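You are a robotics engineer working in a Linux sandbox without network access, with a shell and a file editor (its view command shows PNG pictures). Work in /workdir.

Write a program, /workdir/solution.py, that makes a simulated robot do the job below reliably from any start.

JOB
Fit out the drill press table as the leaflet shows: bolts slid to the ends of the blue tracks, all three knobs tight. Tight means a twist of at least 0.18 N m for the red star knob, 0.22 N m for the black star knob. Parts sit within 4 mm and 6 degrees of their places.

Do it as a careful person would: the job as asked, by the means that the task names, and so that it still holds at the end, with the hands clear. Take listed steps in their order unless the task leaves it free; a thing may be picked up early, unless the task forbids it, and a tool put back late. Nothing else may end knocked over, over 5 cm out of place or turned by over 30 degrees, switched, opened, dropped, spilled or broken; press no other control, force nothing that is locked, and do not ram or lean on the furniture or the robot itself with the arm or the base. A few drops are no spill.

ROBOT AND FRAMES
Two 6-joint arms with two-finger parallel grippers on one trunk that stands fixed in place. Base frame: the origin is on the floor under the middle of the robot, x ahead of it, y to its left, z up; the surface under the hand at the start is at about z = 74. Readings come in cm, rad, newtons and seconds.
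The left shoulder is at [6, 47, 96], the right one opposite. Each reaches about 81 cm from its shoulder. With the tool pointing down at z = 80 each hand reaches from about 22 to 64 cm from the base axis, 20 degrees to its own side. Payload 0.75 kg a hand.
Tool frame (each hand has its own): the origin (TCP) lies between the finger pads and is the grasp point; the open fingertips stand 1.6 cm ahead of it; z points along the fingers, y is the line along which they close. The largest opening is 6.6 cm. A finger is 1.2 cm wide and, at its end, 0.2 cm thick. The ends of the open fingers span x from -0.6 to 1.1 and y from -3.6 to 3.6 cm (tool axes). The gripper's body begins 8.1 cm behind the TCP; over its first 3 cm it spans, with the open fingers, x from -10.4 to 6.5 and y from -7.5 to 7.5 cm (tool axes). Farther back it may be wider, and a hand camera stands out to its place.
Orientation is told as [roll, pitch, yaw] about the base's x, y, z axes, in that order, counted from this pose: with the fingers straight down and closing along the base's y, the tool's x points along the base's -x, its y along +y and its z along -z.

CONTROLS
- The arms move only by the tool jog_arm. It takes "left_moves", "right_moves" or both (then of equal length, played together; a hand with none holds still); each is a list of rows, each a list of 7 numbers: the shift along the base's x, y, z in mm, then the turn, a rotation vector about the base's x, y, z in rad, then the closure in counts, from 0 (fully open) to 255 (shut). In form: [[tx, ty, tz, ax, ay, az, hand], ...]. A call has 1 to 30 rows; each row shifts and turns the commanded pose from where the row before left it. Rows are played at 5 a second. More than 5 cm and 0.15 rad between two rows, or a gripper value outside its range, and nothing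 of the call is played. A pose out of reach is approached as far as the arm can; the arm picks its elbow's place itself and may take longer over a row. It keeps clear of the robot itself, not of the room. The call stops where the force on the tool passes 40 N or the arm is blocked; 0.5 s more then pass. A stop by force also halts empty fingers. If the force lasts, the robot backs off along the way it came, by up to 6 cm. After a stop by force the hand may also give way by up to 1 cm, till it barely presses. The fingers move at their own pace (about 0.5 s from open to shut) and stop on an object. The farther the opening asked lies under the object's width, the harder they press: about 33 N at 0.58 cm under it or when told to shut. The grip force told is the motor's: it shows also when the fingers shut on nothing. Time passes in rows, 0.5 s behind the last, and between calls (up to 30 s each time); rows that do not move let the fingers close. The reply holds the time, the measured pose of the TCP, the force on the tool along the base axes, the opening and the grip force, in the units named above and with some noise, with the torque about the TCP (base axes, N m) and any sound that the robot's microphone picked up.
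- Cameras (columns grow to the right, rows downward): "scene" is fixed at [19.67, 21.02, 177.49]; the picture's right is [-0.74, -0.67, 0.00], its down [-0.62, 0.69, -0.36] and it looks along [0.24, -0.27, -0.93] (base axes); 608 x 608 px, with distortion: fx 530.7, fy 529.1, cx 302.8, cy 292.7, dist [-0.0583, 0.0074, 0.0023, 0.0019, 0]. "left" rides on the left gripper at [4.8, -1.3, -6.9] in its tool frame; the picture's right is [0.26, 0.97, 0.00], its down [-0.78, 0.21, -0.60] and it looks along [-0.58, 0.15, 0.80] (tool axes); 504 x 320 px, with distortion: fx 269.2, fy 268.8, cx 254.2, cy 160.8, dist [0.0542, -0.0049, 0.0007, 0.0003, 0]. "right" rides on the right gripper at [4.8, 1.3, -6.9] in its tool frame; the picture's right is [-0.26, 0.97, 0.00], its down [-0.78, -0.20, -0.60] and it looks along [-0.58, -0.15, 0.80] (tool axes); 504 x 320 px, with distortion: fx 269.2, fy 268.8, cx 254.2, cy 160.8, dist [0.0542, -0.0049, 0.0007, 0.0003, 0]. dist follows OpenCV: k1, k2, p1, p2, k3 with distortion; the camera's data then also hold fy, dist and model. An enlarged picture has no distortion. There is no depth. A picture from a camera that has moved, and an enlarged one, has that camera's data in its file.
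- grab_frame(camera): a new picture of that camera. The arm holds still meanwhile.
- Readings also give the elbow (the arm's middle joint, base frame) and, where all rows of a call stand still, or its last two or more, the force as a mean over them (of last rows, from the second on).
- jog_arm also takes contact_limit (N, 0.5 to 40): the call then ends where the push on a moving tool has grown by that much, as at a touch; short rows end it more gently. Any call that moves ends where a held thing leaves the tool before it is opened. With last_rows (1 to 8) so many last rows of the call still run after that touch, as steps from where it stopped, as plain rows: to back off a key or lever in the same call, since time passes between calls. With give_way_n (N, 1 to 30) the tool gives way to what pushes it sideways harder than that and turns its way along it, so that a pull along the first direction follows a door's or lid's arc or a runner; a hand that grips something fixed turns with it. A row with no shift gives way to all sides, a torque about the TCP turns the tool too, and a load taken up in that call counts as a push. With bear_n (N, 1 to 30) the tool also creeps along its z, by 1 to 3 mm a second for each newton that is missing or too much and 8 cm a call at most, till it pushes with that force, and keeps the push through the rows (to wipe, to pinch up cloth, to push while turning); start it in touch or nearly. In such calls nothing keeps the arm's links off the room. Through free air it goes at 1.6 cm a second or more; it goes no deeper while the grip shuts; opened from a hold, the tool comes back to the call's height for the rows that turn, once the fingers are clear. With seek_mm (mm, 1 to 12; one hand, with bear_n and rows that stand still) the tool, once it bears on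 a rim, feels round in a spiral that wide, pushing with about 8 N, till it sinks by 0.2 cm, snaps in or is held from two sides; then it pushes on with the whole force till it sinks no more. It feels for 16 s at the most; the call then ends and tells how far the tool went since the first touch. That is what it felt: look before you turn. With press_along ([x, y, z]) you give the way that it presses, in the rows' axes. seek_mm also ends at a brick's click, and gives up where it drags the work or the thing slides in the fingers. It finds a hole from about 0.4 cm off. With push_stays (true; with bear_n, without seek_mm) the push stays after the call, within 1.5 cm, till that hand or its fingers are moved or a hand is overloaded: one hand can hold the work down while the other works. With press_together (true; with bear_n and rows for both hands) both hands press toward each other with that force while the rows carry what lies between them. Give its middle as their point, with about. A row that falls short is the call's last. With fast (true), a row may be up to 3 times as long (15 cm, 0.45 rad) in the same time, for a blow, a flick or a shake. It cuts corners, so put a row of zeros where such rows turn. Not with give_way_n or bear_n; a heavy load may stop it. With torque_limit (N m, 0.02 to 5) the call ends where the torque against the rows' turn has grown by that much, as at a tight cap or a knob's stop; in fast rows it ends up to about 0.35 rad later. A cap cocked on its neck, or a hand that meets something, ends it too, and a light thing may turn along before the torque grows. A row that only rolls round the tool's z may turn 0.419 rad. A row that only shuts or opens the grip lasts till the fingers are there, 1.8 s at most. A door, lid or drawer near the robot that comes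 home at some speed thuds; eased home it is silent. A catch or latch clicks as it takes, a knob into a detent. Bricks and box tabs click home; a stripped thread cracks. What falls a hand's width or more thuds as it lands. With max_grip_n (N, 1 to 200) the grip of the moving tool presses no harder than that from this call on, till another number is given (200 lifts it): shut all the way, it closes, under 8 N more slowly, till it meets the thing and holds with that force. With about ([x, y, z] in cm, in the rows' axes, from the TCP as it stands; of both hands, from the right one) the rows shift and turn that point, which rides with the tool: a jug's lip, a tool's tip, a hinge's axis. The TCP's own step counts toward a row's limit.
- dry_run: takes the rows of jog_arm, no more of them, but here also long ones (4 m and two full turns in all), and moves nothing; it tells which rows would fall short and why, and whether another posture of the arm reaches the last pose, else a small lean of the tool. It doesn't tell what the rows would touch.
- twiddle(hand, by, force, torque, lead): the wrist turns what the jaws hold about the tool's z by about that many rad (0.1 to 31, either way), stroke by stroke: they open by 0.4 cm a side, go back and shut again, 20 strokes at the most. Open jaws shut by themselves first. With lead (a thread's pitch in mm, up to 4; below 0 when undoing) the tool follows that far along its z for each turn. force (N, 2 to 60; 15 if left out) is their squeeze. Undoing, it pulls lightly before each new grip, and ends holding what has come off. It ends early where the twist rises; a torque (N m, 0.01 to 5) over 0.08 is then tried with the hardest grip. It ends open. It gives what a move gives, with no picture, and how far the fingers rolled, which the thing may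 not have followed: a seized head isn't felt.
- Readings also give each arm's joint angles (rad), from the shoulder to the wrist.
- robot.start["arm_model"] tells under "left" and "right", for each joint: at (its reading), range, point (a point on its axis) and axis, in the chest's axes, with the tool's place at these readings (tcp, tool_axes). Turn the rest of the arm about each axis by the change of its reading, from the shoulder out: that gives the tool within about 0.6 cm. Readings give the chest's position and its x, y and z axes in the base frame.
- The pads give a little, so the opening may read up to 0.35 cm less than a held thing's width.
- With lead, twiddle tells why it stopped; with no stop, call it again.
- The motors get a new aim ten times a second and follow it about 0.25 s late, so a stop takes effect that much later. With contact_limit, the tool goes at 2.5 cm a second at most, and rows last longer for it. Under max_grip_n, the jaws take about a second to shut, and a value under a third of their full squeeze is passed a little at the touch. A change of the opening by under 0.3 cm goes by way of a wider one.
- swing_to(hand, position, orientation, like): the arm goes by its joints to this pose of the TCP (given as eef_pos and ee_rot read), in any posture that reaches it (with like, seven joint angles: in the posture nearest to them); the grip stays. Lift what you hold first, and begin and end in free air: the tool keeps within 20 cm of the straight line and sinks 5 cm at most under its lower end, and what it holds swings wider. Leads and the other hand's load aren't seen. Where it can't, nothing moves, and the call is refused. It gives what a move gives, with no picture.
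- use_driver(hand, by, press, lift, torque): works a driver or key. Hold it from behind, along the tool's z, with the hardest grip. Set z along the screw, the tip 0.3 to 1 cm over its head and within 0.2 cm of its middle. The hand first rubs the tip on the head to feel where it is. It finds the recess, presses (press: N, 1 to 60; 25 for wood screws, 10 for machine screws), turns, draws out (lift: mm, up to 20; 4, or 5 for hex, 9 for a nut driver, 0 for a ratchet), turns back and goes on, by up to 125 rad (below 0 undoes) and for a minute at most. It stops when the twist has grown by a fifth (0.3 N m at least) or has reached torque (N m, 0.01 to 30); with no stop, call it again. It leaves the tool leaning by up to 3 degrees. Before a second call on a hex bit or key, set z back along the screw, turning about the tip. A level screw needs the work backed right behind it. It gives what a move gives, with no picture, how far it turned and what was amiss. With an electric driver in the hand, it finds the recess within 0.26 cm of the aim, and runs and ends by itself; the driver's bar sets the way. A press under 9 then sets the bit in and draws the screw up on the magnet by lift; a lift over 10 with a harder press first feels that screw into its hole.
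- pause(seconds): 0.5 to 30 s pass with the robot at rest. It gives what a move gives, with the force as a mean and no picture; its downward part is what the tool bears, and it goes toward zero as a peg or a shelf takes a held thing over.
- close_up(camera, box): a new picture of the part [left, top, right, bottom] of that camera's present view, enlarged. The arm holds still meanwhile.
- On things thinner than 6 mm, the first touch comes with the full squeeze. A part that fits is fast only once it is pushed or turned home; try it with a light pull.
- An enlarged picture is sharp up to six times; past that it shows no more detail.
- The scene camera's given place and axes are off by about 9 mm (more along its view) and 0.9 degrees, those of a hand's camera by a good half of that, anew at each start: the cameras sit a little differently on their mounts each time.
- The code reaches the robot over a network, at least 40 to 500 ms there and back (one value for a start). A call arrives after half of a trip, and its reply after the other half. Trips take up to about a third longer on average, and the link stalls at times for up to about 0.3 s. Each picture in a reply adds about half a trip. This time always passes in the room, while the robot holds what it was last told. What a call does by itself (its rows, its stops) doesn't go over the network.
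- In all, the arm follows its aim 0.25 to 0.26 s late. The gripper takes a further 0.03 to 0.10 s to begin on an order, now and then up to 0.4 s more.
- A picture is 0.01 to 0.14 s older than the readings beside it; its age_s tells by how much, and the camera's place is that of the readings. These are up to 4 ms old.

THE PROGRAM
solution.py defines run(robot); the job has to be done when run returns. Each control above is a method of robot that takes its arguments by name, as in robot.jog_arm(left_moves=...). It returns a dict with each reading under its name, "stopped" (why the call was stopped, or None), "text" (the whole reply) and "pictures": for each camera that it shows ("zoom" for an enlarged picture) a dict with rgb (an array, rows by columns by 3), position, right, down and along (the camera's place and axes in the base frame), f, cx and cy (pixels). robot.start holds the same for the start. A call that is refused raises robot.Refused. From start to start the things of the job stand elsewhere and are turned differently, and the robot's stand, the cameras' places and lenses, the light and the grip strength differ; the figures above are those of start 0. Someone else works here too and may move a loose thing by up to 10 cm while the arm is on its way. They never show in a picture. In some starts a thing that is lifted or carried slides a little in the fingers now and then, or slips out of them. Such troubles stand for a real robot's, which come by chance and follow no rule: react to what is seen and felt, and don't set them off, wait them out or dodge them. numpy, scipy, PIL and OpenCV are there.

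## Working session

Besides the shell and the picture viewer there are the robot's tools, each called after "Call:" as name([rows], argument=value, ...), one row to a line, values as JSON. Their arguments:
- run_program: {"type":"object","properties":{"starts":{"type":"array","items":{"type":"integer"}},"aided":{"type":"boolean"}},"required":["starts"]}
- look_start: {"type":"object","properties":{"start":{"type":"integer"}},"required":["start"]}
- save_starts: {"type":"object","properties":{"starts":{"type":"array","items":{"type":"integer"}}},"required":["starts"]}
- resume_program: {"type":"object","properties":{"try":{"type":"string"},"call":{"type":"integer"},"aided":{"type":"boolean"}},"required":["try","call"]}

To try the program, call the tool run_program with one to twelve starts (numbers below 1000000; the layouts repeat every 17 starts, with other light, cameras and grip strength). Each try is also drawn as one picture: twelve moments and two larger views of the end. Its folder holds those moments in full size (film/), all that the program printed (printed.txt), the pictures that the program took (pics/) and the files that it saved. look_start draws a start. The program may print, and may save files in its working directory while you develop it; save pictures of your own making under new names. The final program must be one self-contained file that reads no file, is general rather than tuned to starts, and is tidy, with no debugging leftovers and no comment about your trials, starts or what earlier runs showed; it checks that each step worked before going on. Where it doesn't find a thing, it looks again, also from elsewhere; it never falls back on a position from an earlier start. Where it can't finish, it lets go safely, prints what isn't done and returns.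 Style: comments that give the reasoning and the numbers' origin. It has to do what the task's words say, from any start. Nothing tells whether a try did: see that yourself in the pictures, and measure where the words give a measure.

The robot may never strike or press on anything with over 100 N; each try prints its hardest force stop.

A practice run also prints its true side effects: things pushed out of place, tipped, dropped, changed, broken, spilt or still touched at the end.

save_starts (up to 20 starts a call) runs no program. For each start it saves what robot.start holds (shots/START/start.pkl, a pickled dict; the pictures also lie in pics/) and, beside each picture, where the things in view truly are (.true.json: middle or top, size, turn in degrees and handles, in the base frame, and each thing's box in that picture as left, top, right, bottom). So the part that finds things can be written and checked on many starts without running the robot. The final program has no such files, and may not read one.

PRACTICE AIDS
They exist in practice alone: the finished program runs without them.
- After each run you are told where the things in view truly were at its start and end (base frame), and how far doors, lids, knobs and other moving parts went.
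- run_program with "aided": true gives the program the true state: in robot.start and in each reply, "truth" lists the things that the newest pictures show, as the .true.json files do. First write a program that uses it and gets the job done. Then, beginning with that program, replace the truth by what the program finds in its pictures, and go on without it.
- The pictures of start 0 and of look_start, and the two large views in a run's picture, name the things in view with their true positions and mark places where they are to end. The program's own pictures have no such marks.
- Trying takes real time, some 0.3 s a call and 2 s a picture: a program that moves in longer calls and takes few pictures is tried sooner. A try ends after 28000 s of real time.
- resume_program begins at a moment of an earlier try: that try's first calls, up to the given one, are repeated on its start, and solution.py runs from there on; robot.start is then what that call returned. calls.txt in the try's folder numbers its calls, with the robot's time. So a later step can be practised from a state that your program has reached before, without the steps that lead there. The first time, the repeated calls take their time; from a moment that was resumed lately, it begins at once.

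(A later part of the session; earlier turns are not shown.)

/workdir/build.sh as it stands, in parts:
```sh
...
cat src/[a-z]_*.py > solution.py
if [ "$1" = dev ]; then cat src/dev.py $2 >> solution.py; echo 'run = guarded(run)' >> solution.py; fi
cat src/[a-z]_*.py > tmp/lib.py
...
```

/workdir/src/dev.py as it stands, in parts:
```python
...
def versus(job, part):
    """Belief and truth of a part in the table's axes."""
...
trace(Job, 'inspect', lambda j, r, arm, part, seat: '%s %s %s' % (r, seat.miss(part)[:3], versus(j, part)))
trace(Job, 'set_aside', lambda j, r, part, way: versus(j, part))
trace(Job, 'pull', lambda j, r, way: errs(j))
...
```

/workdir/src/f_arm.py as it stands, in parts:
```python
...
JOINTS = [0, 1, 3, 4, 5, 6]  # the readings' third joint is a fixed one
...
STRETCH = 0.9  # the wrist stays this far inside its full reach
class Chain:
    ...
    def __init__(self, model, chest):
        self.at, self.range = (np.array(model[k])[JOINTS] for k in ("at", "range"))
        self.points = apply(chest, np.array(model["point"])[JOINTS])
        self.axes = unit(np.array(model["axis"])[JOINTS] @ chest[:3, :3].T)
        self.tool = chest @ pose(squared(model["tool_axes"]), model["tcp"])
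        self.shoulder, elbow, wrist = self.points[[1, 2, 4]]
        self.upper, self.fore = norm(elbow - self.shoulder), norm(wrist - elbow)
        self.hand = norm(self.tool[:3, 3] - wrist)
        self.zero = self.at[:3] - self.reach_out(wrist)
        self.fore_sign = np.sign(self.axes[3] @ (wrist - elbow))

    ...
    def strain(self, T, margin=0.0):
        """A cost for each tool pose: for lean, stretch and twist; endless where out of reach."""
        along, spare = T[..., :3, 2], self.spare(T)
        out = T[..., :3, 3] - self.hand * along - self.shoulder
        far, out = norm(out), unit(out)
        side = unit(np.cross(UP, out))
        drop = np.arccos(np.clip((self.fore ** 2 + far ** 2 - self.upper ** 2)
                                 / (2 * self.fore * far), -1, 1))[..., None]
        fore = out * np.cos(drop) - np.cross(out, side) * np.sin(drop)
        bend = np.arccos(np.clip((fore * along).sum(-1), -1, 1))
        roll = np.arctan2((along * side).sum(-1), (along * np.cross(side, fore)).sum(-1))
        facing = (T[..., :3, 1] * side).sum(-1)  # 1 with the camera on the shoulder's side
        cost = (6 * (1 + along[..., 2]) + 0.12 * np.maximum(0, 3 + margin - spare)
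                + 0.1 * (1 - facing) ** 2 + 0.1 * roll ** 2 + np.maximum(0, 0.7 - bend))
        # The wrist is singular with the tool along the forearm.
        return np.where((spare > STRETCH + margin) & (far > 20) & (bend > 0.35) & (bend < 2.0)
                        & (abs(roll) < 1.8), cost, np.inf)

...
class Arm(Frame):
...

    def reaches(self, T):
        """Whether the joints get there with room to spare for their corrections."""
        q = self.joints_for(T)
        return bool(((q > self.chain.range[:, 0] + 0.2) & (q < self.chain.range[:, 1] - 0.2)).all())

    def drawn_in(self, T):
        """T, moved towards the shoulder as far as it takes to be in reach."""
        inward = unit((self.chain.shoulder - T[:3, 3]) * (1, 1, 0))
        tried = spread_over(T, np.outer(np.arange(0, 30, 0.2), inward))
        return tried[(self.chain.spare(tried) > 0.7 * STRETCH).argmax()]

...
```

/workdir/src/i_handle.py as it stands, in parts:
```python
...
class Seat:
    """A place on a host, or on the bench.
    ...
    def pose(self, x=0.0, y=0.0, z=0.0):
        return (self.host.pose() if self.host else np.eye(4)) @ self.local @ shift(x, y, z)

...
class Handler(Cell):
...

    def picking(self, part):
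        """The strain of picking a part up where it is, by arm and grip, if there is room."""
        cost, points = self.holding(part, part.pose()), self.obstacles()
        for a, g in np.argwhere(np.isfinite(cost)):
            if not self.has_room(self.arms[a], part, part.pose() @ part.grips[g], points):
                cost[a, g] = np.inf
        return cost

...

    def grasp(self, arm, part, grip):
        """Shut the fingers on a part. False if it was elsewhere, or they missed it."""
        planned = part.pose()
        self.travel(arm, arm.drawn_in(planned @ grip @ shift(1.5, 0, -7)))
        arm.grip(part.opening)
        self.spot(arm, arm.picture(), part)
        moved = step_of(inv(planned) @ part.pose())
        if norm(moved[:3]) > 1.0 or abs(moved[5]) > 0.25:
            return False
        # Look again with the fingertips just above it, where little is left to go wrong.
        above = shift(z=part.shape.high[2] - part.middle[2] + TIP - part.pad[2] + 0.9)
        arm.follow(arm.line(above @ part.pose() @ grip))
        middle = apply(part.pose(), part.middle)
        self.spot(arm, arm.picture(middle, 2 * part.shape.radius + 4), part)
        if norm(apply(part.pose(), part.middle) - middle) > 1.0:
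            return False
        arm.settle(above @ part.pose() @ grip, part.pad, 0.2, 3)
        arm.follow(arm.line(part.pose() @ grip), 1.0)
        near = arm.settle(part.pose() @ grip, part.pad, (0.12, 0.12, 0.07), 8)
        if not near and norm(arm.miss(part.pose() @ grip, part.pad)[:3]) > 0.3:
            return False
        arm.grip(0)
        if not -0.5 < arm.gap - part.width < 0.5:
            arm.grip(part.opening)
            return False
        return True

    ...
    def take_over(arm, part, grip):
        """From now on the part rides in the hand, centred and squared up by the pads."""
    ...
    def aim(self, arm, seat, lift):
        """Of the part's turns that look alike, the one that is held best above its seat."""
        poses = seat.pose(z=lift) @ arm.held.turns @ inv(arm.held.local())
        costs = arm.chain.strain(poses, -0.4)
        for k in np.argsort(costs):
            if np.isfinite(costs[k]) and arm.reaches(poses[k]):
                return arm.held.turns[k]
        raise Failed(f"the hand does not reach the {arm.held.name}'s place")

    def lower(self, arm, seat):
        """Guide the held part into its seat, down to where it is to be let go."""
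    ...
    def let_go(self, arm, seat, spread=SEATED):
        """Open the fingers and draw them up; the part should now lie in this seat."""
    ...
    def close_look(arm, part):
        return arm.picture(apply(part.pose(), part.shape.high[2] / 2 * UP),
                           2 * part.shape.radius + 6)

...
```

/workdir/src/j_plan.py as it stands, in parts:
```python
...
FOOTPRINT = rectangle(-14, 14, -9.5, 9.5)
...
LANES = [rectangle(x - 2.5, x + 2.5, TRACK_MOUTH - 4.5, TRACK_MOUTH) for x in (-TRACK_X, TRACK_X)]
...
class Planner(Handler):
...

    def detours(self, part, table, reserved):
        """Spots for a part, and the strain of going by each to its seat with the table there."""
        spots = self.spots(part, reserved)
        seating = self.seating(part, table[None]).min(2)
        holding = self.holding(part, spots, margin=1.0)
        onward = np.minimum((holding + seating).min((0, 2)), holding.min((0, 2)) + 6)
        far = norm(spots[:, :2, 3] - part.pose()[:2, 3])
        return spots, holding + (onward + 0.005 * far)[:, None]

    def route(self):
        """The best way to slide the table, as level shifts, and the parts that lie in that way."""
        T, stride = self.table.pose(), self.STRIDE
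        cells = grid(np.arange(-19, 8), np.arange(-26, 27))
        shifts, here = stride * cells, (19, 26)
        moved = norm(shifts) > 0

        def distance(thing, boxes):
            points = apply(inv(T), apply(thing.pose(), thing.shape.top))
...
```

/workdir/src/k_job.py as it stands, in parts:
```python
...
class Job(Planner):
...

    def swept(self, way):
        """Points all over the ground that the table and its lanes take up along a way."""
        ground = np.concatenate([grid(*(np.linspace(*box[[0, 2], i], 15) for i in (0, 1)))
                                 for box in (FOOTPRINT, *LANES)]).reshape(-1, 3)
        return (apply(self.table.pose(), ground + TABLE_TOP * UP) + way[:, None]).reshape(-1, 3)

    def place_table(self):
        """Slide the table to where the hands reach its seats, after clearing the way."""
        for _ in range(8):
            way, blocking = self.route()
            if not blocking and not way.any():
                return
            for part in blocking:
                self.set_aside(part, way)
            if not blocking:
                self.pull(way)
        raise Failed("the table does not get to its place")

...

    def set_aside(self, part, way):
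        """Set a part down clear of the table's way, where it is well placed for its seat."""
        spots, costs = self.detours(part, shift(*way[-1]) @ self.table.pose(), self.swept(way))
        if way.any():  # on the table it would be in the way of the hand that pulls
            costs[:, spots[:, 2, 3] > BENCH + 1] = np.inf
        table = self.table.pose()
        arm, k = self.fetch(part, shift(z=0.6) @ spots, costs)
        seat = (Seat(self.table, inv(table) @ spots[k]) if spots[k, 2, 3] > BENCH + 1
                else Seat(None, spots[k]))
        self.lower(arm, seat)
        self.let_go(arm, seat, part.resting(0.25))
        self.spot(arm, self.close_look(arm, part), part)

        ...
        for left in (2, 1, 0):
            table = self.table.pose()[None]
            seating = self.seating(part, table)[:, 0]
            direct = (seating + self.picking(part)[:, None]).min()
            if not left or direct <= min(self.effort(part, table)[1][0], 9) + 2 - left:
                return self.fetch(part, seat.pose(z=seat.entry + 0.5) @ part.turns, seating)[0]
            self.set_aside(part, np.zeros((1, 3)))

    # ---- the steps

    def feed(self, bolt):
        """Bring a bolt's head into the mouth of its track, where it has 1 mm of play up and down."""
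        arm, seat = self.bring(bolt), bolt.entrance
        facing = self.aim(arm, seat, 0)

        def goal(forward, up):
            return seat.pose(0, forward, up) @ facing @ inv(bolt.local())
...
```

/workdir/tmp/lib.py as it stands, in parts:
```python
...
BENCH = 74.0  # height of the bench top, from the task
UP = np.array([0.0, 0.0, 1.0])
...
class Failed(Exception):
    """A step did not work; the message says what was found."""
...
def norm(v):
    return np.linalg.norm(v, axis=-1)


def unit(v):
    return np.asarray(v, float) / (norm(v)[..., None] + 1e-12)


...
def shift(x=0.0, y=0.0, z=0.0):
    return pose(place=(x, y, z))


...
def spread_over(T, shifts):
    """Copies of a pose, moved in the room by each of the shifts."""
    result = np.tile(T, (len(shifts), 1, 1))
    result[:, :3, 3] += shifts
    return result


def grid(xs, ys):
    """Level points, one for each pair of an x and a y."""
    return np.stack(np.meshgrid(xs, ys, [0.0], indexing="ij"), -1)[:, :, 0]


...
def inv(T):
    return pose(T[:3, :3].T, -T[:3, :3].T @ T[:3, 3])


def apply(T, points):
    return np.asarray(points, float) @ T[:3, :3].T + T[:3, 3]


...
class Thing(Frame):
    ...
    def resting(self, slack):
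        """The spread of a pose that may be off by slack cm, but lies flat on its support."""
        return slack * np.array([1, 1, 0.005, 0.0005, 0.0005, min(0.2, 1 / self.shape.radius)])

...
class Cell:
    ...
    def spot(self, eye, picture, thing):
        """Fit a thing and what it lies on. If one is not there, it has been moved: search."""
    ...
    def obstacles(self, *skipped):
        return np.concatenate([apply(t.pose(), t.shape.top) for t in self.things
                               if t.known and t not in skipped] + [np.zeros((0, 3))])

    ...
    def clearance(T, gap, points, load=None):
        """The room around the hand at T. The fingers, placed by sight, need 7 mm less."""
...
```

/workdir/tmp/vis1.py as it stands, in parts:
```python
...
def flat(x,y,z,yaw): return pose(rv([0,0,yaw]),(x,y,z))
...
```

```bash
cd /workdir; python3 - <<'E'
p='src/f_arm.py'; s=open(p).read()
s=s.replace('''        facing = (T[..., :3, 1] * side).sum(-1)  # 1 with the camera on the shoulder's side
''','''        # The cosine of the last joint's angle: 1 with the camera on the shoulder's side.
        facing = (T[..., :3, 1] * unit(np.cross(fore, along))).sum(-1)
''')
s=s.replace('''        # The wrist is singular with the tool along the forearm.
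        return np.where((spare > STRETCH + margin) & (far > 20) & (bend > 0.35) & (bend < 2.0)
                        & (abs(roll) < 1.8), cost, np.inf)''','''        # The wrist is singular with the tool along the forearm; the rest are the joints' ends.
        return np.where((spare > STRETCH + margin) & (far > 20) & (bend > 0.35) & (bend < 2.0)
                        & (abs(roll) < 1.8) & (facing > 0.03 * margin - 0.965), cost, np.inf)''')
a=s.index('    def reaches(self'); b=s.index('    def drawn_in(')
s=s[:a]+s[b:]
s=s.replace('''        self.at, self.range = (np.array(model[k])[JOINTS] for k in ("at", "range"))''','''        self.at = np.array(model["at"])[JOINTS]''')
open(p,'w').write(s)

p='src/i_handle.py'; s=open(p).read()
a=s.index('    def picking('); b=s.index('    def grasp(')
s=s[:a]+'''    def choose(self, part, targets, costs):
        """The best arm, target and grip for which there is room, and their cost.

        The costs are those of holding the part at the targets: by arm, target and grip.
        """
        def has_room(T, points):
            return self.clearance(T, part.opening, points) > 0.75

        here, points = part.pose(), self.obstacles()
        picking = self.holding(part, here)
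        picking[:, [not has_room(here @ grip, points) for grip in part.grips]] = np.inf
        total, points = costs + picking[:, None], self.obstacles(part)
        for index in np.argsort(total, None)[:min(400, np.isfinite(total).sum())]:
            a, target, g = np.unravel_index(index, total.shape)
            if has_room(targets[target] @ part.grips[g], points):
                return self.arms[a], target, part.grips[g], total.flat[index]
        return None, None, None, np.inf

    def fetch(self, part, targets, costs):
        """Pick a part up for the best of the targets. Returns the arm and the target's number."""
        for _ in range(4):
            arm, target, grip = self.choose(part, targets, costs)[:3]
            if not arm:
                raise Failed(f"no hand can take the {part.name} where it has to go")
            if self.grasp(arm, part, grip):
                self.take_over(arm, part, grip)
                return arm, target
        raise Failed(f"the {part.name} could not be gripped")

'''+s[b:]
s=s.replace('''        for k in np.argsort(costs):
            if np.isfinite(costs[k]) and arm.reaches(poses[k]):
                return arm.held.turns[k]
        raise Failed(f"the hand does not reach the {arm.held.name}'s place")
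''','''        if np.isinf(costs.min()):
            raise Failed(f"the hand does not reach the {arm.held.name}'s place")
        return arm.held.turns[costs.argmin()]
''')
open(p,'w').write(s)

p='src/k_job.py'; s=open(p).read()
a=s.index('    def set_aside('); b=s.index('    # ---- the steps')
s=s[:a]+'''    def set_aside(self, part, spots, costs):
        """Set a part down on the best of these spots."""
        table = self.table.pose()
        arm, k = self.fetch(part, shift(z=0.6) @ spots, costs)
        seat = (Seat(self.table, inv(table) @ spots[k]) if spots[k, 2, 3] > BENCH + 1
                else Seat(None, spots[k]))
        self.lower(arm, seat)
        self.let_go(arm, seat, part.resting(0.25))
        self.spot(arm, self.close_look(arm, part), part)

    def bring(self, part):
        """Get a part into a hand that can take it to its seat, if need be by a detour."""
        seat = part.entrance or part.seat
        for detours_made in range(3):
            targets = seat.pose(z=seat.entry + 0.5) @ part.turns
            seating = self.seating(part, self.table.pose()[None])[:, 0]
            direct = self.choose(part, targets, seating)[3] - part.detour - 2 * detours_made
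            if direct < 0:
                break
            spots, costs = self.detours(part, np.zeros((1, 3)))
            if direct <= self.choose(part, shift(z=0.6) @ spots, costs)[3]:
                break
            self.set_aside(part, spots, costs)
        return self.fetch(part, targets, seating)[0]

'''+s[b:]
s=s.replace("self.set_aside(part, way)","self.set_aside(part, *self.detours(part, way))")
a=s.index('    def swept('); b=s.index('    def place_table(')
s=s[:a]+s[b:]
open(p,'w').write(s)

p='src/j_plan.py'; s=open(p).read()
a=s.index('    def detours('); b=s.index('    def route(')
s=s[:a]+'''    def detours(self, part, way):
        """Spots clear of the table's way, and the strain of going by each to the part's seat."""
        ground = np.concatenate([grid(*(np.linspace(*box[[0, 2], i], 15) for i in (0, 1)))
                                 for box in (FOOTPRINT, *LANES)]).reshape(-1, 3)
        table = self.table.pose()
        spots = self.spots(part, (apply(table, ground + UP) + way[:, None]).reshape(-1, 3))
        if way.any():  # on the table, it would be where the hand has to pull
            spots = spots[spots[:, 2, 3] < BENCH + 1]
        seating = self.seating(part, spread_over(table, way[-1:])).min(2)
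        holding = self.holding(part, spots, margin=1.0)
        onward = np.minimum((holding + seating).min((0, 2)), holding.min((0, 2)) + 6)
        far = norm(spots[:, :2, 3] - part.pose()[:2, 3])
        return spots, holding + (onward + 0.005 * far)[:, None]

'''+s[b:]
open(p,'w').write(s)
p='src/dev.py'; s=open(p).read()
s=s.replace("lambda j, r, part, way: versus(j, part)","lambda j, r, part, *a: versus(j, part)")
open(p,'w').write(s)
E
cat > tmp/mockall.sh <<'E'
cd /workdir/tmp/w; L=${@:-$(seq 0 16)}
echo $L | tr ' ' '\n' | OMP_NUM_THREADS=1 xargs -P2 -I{} sh -c 'timeout 250 python3 ../mockrun.py {} > m{}.txt 2>&1'
for n in $L; do echo "$n: aside: $(grep '] set_aside' m$n.txt | awk '{print $5}' | tr '\n' ' ') pulls $(grep -c ' pull ' m$n.txt) leans $(grep '] grasp' m$n.txt | sed 's/.*grasp \(.\)[a-z]* \(..\).*lean \([0-9]*\).*/\1\2\3/' | tr '\n' ' ') $(grep 'Failed\|Error' m$n.txt | tail -1) $(tail -1 m$n.txt | cut -d' ' -f1,2)"; done
E
./build.sh dev; time bash tmp/mockall.sh
```

```text
0: aside: red  pulls 1 leans lta36 rbo25 rbo0 lin10 lfe10 rwa0 rwa0 rbl0 rbl0 lst0 rre25 rre0   [309 t455
1: aside:  pulls 1 leans lta0 rbo18 rbo36 rbo10 lin0 lfe25 rwa0 rwa0 rbl0 rbl0 lst18 rre0   [307 t453
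2: aside: black red  pulls 1 leans lta0 lbo10 lbo18 lin0 lfe0 lwa31 rwa25 lbl0 rbl18 lbl0 lst0 rre0 lre0   [325 t483
3: aside: fence black black  pulls 1 leans lfe0 lta0 rbo25 rbo0 lin0 lfe10 rwa31 rwa0 rbl31 rbl0 rbl0 lbl0 lst18 rre0   [343 t503
4: aside: bolt black red  pulls 1 leans lta25 rbo18 lbo0 rbo18 lin0 lfe0 rwa25 rwa0 rbl18 lbl0 rbl0 lst0 rre18 lre0   [354 t553
5: aside: red black  pulls 1 leans rre0 rta10 rbo10 lbo0 rbo0 lin0 lfe10 rwa25 rwa0 rbl0 lbl0 rbl0 lst18 rre0   [348 t525
6: aside: insert bolt black  pulls 1 leans lin0 lta0 rbo25 lbo0 rbo31 lin0 lfe0 rwa18 rwa0 rbl18 lbl0 rbl0 lst0 rre0   [351 t547
7: aside: red black  pulls 1 leans rre0 rta18 rbo10 lbo0 rbo0 lin0 lfe10 rwa25 rwa0 rbl0 rbl0 lbl0 lst25 rre0   [347 t508
8: aside: black bolt fence  pulls 1 leans lbl36 lta0 rbo18 lbo10 rbo31 lin0 lfe0 lfe0 rwa10 rwa0 lbl0 rbl0 lst0 rre0   [359 t557
9: aside: black  pulls 1 leans rta18 rbo25 rbo0 lin18 lfe0 rwa18 rwa0 rbl10 lbl0 rbl0 lst0 rre0   [307 t453
10: aside: washer black black black  pulls 1 leans lta10 lbo25 rbo25 lin0 lfe0 rwa0 lwa0 rwa10 rbl18 rbl0 rbl0  solution.Failed: no hand can take the black knob where it has to go [251 t395
11: aside: fence stop red  pulls 1 leans lta10 rbo18 rbo0 lin25 lfe0 rfe31 rwa0 rwa0 rbl0 rbl0 lst0 rst10 rre18 rre0   [346 t505
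12: aside: fence fence fence  pulls 1 leans lta18 rbo0 rbo25 lin18 lfe10 lfe0 lfe0  solution.Failed: no hand can take the fence where it has to go [174 t273
13: aside: red black  pulls 1 leans rre0 lta36 rbo31 rbo0 lin18 lfe0 rwa10 rwa0 rbl31 lbl0 rbl0 lst0 rre0   [333 t504
14: aside: black red fence fence fence  pulls 1 leans rbl0 rre0 lta0 rbo31 rbo10 lin10 lfe10 lfe0 lfe0  solution.Failed: no hand can take the fence where it has to go [214 t321
15: aside: red insert fence black stop  pulls 1 leans rre0 rta0 rbo0 rbo0 lin0 rin10 lfe0 rfe25 rwa0 rwa0 rbl10 rbl0 rbl0 lst0 rst10 rre0   [382 t558
16: aside: black insert fence fence fence  pulls 1 leans rbl0 lta18 rbo10 rbo18 lin0 rin18 lfe25 lfe25 lfe25  solution.Failed: no hand can take the fence where it has to go [213 t345
real	4m10.293s
user	7m37.247s
sys	0m9.379s
```

```bash
cd /workdir; wc -l src/*.py; ls; ls tmp
```

```text
   119 src/a_base.py
   152 src/b_solid.py
   106 src/c_parts.py
   205 src/d_edges.py
    99 src/dev.py
   159 src/e_belief.py
    65 src/exp6.py
    22 src/exp7.py
    25 src/exp8.py
   281 src/f_arm.py
    79 src/g_search.py
   174 src/h_cell.py
   206 src/i_handle.py
   131 src/j_plan.py
   213 src/k_job.py
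  2036 total
__pycache__
build.sh
pics
runs
shots
solution.py
src
start0
tmp
a.png
an1.py
an10.py
an2.py
an3.py
an4.py
an5.py
an6.py
an7.py
an8.py
an9.py
b.png
cal.pkl
det.py
diag.py
fing.py
fing2.py
fing3.py
fit.py
fits.pkl
fits2.pkl
kin.py
knob.py
knob2.py
lay.py
leaf.py
lib.py
mock.py
mockall.sh
mockrun.py
mont.py
off.py
parts.py
parts2.py
parts3.py
plan.py
plat.py
rect.py
sets.pkl
t.py
vis0.py
vis1.py
w
```

```bash
cd /workdir; cat src/a_base.py src/b_solid.py src/c_parts.py
```

```text
"""Fit out the drill press table: bolts, insert, fence, washers, knobs, stop block.

The arms are soft and read some degrees off, while the fits leave about a
millimetre. So nothing is placed by the readings alone:
- Every part has a model of solids. Its edges are matched to the pictures, and
  one Kalman filter holds the parts' poses, the joints' offsets and the
  cameras' mounts.
- The joints stick. Fine moves are made in joint space, with the command led
  ahead by the friction that each joint has just shown.
- The table is first slid to a place where the hands reach all of its seats.

Lengths are in cm and angles in rad. A pose is a 4 x 4 matrix.
"""
import itertools

import cv2
import numpy as np
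from scipy import ndimage
from scipy.spatial import ConvexHull, cKDTree
from scipy.spatial.transform import Rotation

BENCH = 74.0  # height of the bench top, from the task
UP = np.array([0.0, 0.0, 1.0])
DOWN = np.diag([-1.0, 1.0, -1.0])  # the tool's axes at zero roll, pitch and yaw


class Failed(Exception):
    """A step did not work; the message says what was found."""


class Lost(Failed):
    """A thing is not where it was thought to be."""

    def __init__(self, thing):
        super().__init__(f"the {thing.name} is not where it was")
        self.thing = thing


# ---------------------------------------------------------------- poses

def norm(v):
    return np.linalg.norm(v, axis=-1)


def unit(v):
    return np.asarray(v, float) / (norm(v)[..., None] + 1e-12)


def wrap(angle, period=2 * np.pi):
    return (angle + period / 2) % period - period / 2


def turn(vector):
    return cv2.Rodrigues(np.asarray(vector, float))[0]


def turn_of(matrix):
    return Rotation.from_matrix(matrix).as_rotvec()


def pose(axes=np.eye(3), place=(0, 0, 0)):
    result = np.eye(4)
    result[:3, :3], result[:3, 3] = axes, place
    return result


def shift(x=0.0, y=0.0, z=0.0):
    return pose(place=(x, y, z))


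def level(x, y, z, yaw):
    return pose(turn(UP * yaw), (x, y, z))


def spread_over(T, shifts):
    """Copies of a pose, moved in the room by each of the shifts."""
    result = np.tile(T, (len(shifts), 1, 1))
    result[:, :3, 3] += shifts
    return result


def grid(xs, ys):
    """Level points, one for each pair of an x and a y."""
    return np.stack(np.meshgrid(xs, ys, [0.0], indexing="ij"), -1)[:, :, 0]


def inset(points, outline):
    """How far each point lies inside a convex outline that runs counterclockwise."""
    inward = unit(np.cross(UP, np.roll(outline, -1, 0) - outline))
    return (points @ inward.T - (outline * inward).sum(1)).min(-1)


def yaw_of(T):
    return np.arctan2(T[1, 0], T[0, 0])


def inv(T):
    return pose(T[:3, :3].T, -T[:3, :3].T @ T[:3, 3])


def apply(T, points):
    return np.asarray(points, float) @ T[:3, :3].T + T[:3, 3]


def step(six):
    """The small motion (shift, rotation vector) as a pose."""
    return pose(turn(six[3:]), six[:3])


def step_of(T):
    return np.r_[T[:3, 3], turn_of(T[:3, :3])]


def squared(columns):
    """The rotation nearest to three rounded axes."""
    u, _, v = np.linalg.svd(np.array(columns, float).T)
    return u @ v


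# ---------------------------------------------------------------- solids

# A colour is (mean log brightness, log red/green, log blue/green), measured in
# pictures against the bench mat beside it, so light and colour cast drop out.
# The last number is how far the brightness strays; steel mirrors the room.
COLOURS = {
    "bench": (0.0, 0.0, 0.0, 0.2), "birch": (0.45, 0.2, -0.15, 0.2),
    "pocket": (0.1, 0.2, -0.17, 0.3), "blue": (-0.03, -0.5, 0.39, 0.2),
    "slot": (-0.35, -0.5, 0.4, 0.3), "cherry": (0.17, 0.5, -0.24, 0.2),
    "scale": (0.25, 0.26, -1.2, 0.25), "fibre": (0.09, 0.37, -0.22, 0.2),
    "walnut": (-0.14, 0.34, -0.06, 0.2), "bore": (-0.8, 0.45, -0.3, 0.5),
    "grey": (0.35, 0.08, 0.08, 0.2), "recess": (-0.4, 0.07, 0.1, 0.4),
    "steel": (0.6, 0.08, 0.09, 0.5), "brass": (-0.1, 0.32, -0.54, 0.3),
    "black": (-0.8, 0.1, 0.07, 0.3), "red": (-0.35, 1.25, 0.0, 0.25),
    "gold": (0.3, 0.3, -0.5, 0.35), "thread": (-0.8, 0.55, -0.65, 0.5),
    "finger": (-0.6, 0.14, 0.03, 0.7), "paper": (0.75, 0.08, 0.05, 0.2),
}
PAINT = {name: i for i, name in enumerate(COLOURS)}
PALETTE = np.array(list(COLOURS.values()))
# Side faces are darker than tops by this much; the rounded knobs show no such edge.
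SHADE = np.array([0 if name in ("black", "red") else 0.5 for name in COLOURS])
FAR = 1e6  # the depth of a ray that hits nothing


class Prism:
    """A convex solid between two level polygons, corners counterclockwise.

    A cut is taken away from the shape's other solids and paints what it bares.
    A solid that is not sharp hides things, but its edges are not looked for.
    """

    def __init__(self, outline, z0, z1, colour, top=None, cut=False, sharp=True):
        self.paint, self.cut, self.sharp = PAINT[colour], cut, sharp
        low = np.c_[outline, np.full(len(outline), z0)]
        high = np.c_[outline if top is None else top, np.full(len(outline), z1)]
        sides = unit(np.cross(np.roll(low, -1, 0) - low, high - low))
        self.normals = np.r_[sides, [UP, -UP]]
        self.offsets = np.r_[(sides * low).sum(1), z1, -z0]
        self.corners = np.r_[low, high]
        self.lines = [np.array(line) for a, b in
                      ((low, np.roll(low, -1, 0)), (high, np.roll(high, -1, 0)), (low, high))
                      for line in zip(a, b)]

    def edges(self, eye):
        return self.lines

    def distance(self, points):
        """A lower bound on the nearest point's distance; below zero if one is inside."""
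        return (points @ self.normals.T - self.offsets).max(1).min(initial=FAR)

    def span(self, eye, rays):
        """Where each ray enters and leaves, and the normals that face it there."""
        rate = rays @ self.normals.T
        depth = (self.offsets - self.normals @ eye) / np.where(abs(rate) < 1e-9, 1e-9, rate)
        enter, leave = np.where(rate < 0, depth, -FAR), np.where(rate >= 0, depth, FAR)
        return (enter.max(1), leave.min(1),
                self.normals[enter.argmax(1)], -self.normals[leave.argmin(1)])


class Round(Prism):
    """An upright cylinder."""

    def __init__(self, radius, z0, z1, colour, at=(0, 0), **kind):
        self.radius, self.at, self.heights = radius, np.array(at, float), (z0, z1)
        x, y = at
        super().__init__(rectangle(x - radius, x + radius, y - radius, y + radius),
                         z0, z1, colour, **kind)

    def rim(self, angles, z):
        return np.c_[self.at + self.radius * np.c_[np.cos(angles), np.sin(angles)],
                     np.broadcast_to(z, len(angles))]

    def edges(self, eye):
        rims = [self.rim(np.linspace(k, k + 1, 13) * np.pi / 2, z)
                for z in self.heights for k in range(4)]
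        away = eye[:2] - self.at
        if norm(away) <= self.radius:
            return rims
        towards, half = np.arctan2(away[1], away[0]), np.arccos(self.radius / norm(away))
        return rims + [self.rim(np.full(2, towards + s * half), self.heights) for s in (-1, 1)]

    def span(self, eye, rays):
        enter, leave, front, back = super().span(eye, rays)
        away, flat = eye[:2] - self.at, rays[:, :2]
        a, b = (flat * flat).sum(1) + 1e-12, flat @ away
        root = b * b - a * (away @ away - self.radius ** 2)
        near, far = ((-b + s * np.sqrt(abs(root))) / a for s in (-1, 1))
        out = [np.c_[(away + flat * t[:, None]) / self.radius, 0 * t] for t in (near, far)]
        return (np.where(root > 0, np.maximum(enter, near), FAR), np.minimum(leave, far),
                np.where((near > enter)[:, None], out[0], front),
                np.where((far < leave)[:, None], -out[1], back))


def rectangle(x0, x1, y0, y1):
    x0, x1, y0, y1 = *sorted((x0, x1)), *sorted((y0, y1))
    return np.array([(x0, y0), (x1, y0), (x1, y1), (x0, y1)], float)


def block(length, width, z0, z1, colour, at=(0, 0), **kind):
    return Prism(rectangle(-length / 2, length / 2, -width / 2, width / 2) + at,
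                 z0, z1, colour, **kind)


class Shape:
    """Solids less cuts. It looks the same after a turn by its period."""

    def __init__(self, solids, period=2 * np.pi):
        self.solids, self.period = solids, period
        corners = np.concatenate([s.corners for s in solids if not s.cut])
        self.low, self.high = corners.min(0), corners.max(0)
        self.hull = Prism(rectangle(self.low[0], self.high[0], self.low[1], self.high[1]),
                          self.low[2], self.high[2], "bench")
        self.radius = norm(corners[:, :2]).max()
        self.top = self.from_above(min(0.8, self.radius / 5), 0)[0]

    def from_above(self, pitch, border):
        """Points on the top surface, their paints, and the points of the border around."""
        axes = [np.linspace(a - border + 0.01, b + border - 0.01,
                            int((b - a + 2 * border) / pitch) + 2)
                for a, b in zip(self.low[:2], self.high[:2])]
        points = grid(*axes).reshape(-1, 3)
        depth, paint, _ = self.cast(1e4 * UP, points / 1e4 - UP)
        hit = depth < FAR
        points[hit, 2] = 1e4 - depth[hit]
        return points[hit], paint[hit], points[~hit]

    def cast(self, eye, rays):
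        """The depth, paint and normal that each ray meets first."""
        depth, paint = np.full(len(rays), FAR), np.zeros(len(rays), int)
        normal = np.tile(UP, (len(rays), 1))
        enter, leave = self.hull.span(eye, rays)[:2]
        near = np.flatnonzero((enter <= leave) & (leave > 0))
        if not len(near):
            return depth, paint, normal
        spans = [(s, s.span(eye, rays[near])) for s in self.solids]
        cuts = [(s.paint, span) for s, span in spans if s.cut]
        for solid, (enter, leave, facing, _) in spans:
            if solid.cut:
                continue
            colour = np.full(len(near), solid.paint)
            for cut_paint, (begin, end, _, wall) in cuts * 2:  # twice: cuts overlap
                inside = (begin <= enter) & (enter < end)
                if inside.any():
                    enter = np.where(inside, end, enter)
                    facing = np.where(inside[:, None], wall, facing)
                    colour[inside] = cut_paint
            hit = (0 < enter) & (enter < leave) & (enter < depth[near])
            depth[near[hit]], paint[near[hit]] = enter[hit], colour[hit]
            normal[near[hit]] = facing[hit]
        return depth, paint, normal


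# ---------------------------------------------------------------- parts
# Sizes are measured in enlarged pictures and in the leaflet's view from above.
# Each part's origin is the middle of its foot. The table's x runs along the
# fence, and its y along the tracks, from their mouths to their ends.

SKIN = 0.002  # lets a cut or an inlay break the surface that it lies in
TABLE_TOP = 2.4
TRACK_X, TRACK_MOUTH, TRACK_END = 9.5, -9.5, 7.44
CHANNEL_FLOOR, CHANNEL_ROOF = TABLE_TOP - 0.82, TABLE_TOP - 0.28
POCKET_Y, POCKET_WIDTH, POCKET_FLOOR = -1.2, 5.74, 1.0
BOLT_LENGTH, HEAD_LENGTH, HEAD_HEIGHT = 5.4, 2.4, 0.35
FENCE_Y = TRACK_END - HEAD_LENGTH / 2  # where the bolts stand when they are home
FENCE_TOP, STUD_X, STUD_TOP = 3.6, 2.5, 5.6
BLOCK_ROOF, BLOCK_TOP = 2.62, 3.8
WASHER_TOP, KNOB_TOP = 0.25, 2.2
BOARD_TOP, BOLT_SEAT, RIB_TOP = 1.4, 0.5, 2.2


def table_shape():
    top, at = TABLE_TOP, (0, POCKET_Y)
    solids = [block(28, 19, 0, top, "birch")]
    for length, width in ((POCKET_WIDTH, POCKET_WIDTH), (9.36, 2.36)):
        # The rim's 1 mm chamfer is as bright as the top; the edge shows below it.
        solids += [block(length, width, POCKET_FLOOR, top - 0.1, "pocket", at, cut=True),
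                   block(length, width, top - 0.1 - SKIN, top + SKIN, "birch", at, cut=True,
                         sharp=False, top=at + rectangle(-0.5, 0.5, -0.5, 0.5)
                         * (length + 0.2, width + 0.2))]
    for x in (-TRACK_X, TRACK_X):
        def strip(half, out, end=TRACK_END):
            return rectangle(x - half, x + half, TRACK_MOUTH - out, end)
        flare = strip(0.6, 2 * SKIN, TRACK_MOUTH + 0.45)
        flare[2:, 0] = x + 0.43, x - 0.43
        solids += [Prism(strip(0.955, SKIN), top - 0.95, top + SKIN, "blue"),
                   Prism(strip(0.87, 2 * SKIN), CHANNEL_FLOOR, CHANNEL_ROOF, "slot", cut=True),
                   Prism(strip(0.435, 2 * SKIN), CHANNEL_ROOF - SKIN, top + 2 * SKIN, "slot",
                         cut=True),
                   Prism(flare, CHANNEL_ROOF - SKIN, top + 2 * SKIN, "slot", cut=True)]
    return Shape(solids)


def bolt_shape():
    nose = [(0.65, 0.75), (0.25, HEAD_LENGTH / 2), (-0.25, HEAD_LENGTH / 2), (-0.65, 0.75)]
    return Shape([Prism(np.r_[nose, -np.array(nose)], 0, HEAD_HEIGHT, "steel"),
                  Round(0.395, HEAD_HEIGHT, BOLT_LENGTH - 0.1, "steel"),
                  Round(0.3, BOLT_LENGTH - 0.1, BOLT_LENGTH, "steel")], np.pi)


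def fence_shape():
    solids = [block(28, 4, 0, FENCE_TOP, "cherry"),
              block(27.2, 2 * SKIN, 2.04, 3.26, "scale", (0, -2)),
              Round(0.29, FENCE_TOP, STUD_TOP - 0.1, "steel", (STUD_X, 0)),
              Round(0.2, STUD_TOP - 0.1, STUD_TOP, "steel", (STUD_X, 0))]
    ring, sunk = Round(1, 0, 1, "bore").rim(np.arange(8) * np.pi / 4, 0)[:, :2], FENCE_TOP - 0.18
    for at in ((-TRACK_X, 0), (TRACK_X, 0)):  # the holes are countersunk
        solids += [Prism(at + 0.5 * ring, sunk - SKIN, FENCE_TOP + SKIN, "cherry",
                         top=at + 0.75 * ring, cut=True, sharp=False),
                   Round(0.455, -SKIN, sunk, "bore", at, cut=True)]
    return Shape(solids)


def knob_shape(radius, hub, ring, colour):
    """A star of six barrel-shaped lobes on a hub, with a brass thread that shows on top."""
    solids = [Round(0.76 * radius, 1.0, KNOB_TOP, colour, sharp=False),
              Round(hub, 0, 1.0, colour),
              Round(ring, 0, KNOB_TOP + SKIN, "gold"),
              Round(0.81 * ring, -SKIN, KNOB_TOP + 2 * SKIN, "thread", cut=True)]
    for a in np.arange(6) * np.pi / 3:
        solids.append(Round(radius / 4, 1.15, 1.87, colour,
                            0.75 * radius * np.array([np.cos(a), np.sin(a)])))
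    return Shape(solids, np.pi / 3)


TABLE, BOLT, FENCE = table_shape(), bolt_shape(), fence_shape()
BLACK_KNOB, RED_KNOB = knob_shape(2.0, 0.92, 0.543, "black"), knob_shape(1.5, 0.8, 0.44, "red")
INSERT = Shape([block(5.6, 5.6, 0, TABLE_TOP - POCKET_FLOOR, "fibre")], np.pi / 2)
WASHER = Shape([Round(1.2, 0, WASHER_TOP, "brass"),
                Round(0.47, -SKIN, WASHER_TOP + SKIN, "brass", cut=True)], np.pi / 12)
STOP_BLOCK = Shape([block(3.6, 6.4, 0, BLOCK_TOP, "walnut"),
                    block(3.6 + SKIN, 4.2, -SKIN, BLOCK_ROOF, "walnut", cut=True),
                    Round(0.365, BLOCK_ROOF - SKIN, BLOCK_TOP + SKIN, "bore", cut=True)], np.pi)
BOLT_PLACES, WASHER_PLACES = (-7.5, -2.5), (2.5, 7.5)  # along the hardware board
BOARD = Shape([block(20, 6, 0, BOARD_TOP, "grey")]
              + [block(1.52, 2.62, BOLT_SEAT, BOARD_TOP + SKIN, "recess", (x, 0), cut=True)
                 for x in BOLT_PLACES]
              + [block(0.96, 5.0, BOARD_TOP, RIB_TOP, "grey", (x, 0)) for x in WASHER_PLACES])
LEAFLET = Shape([Prism(rectangle(-21, 21, -0.1, 0.1), 0, 26.5, "paper",  # A3, leaning back
                       top=rectangle(-21, 21, 13.3, 13.5))])

TIP = 1.6  # the fingertips' lead on the TCP, from the task


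def finger_shape(side):
    """One finger in the tool's axes, with its tip's pad at y = 0; side is its sign of y."""
    def section(z):  # a wedge, as fitted to its outline at three openings
        back = TIP - z
        return rectangle(-0.05 - 0.348 * back, 0.94 + 0.203 * back,
                         side * 0.094 * back, side * (0.145 + 0.426 * back))
    return Shape([Prism(section(-1.5), -1.5, TIP, "finger", top=section(TIP)),
                  Prism(section(-6), -6, -1.5, "finger", top=section(-1.5), sharp=False)])


FINGERS = {side: finger_shape(side) for side in (-1, 1)}
# The gripper's body, as the task gives it, and the camera on its side.
HAND = [Prism(rectangle(-10.4, 6.5, -7.5, 7.5), -22, -8.1, "finger"),
        Prism(rectangle(2.8, 7.0, -3.5, 3.5), -8.1, -6.0, "finger")]
```

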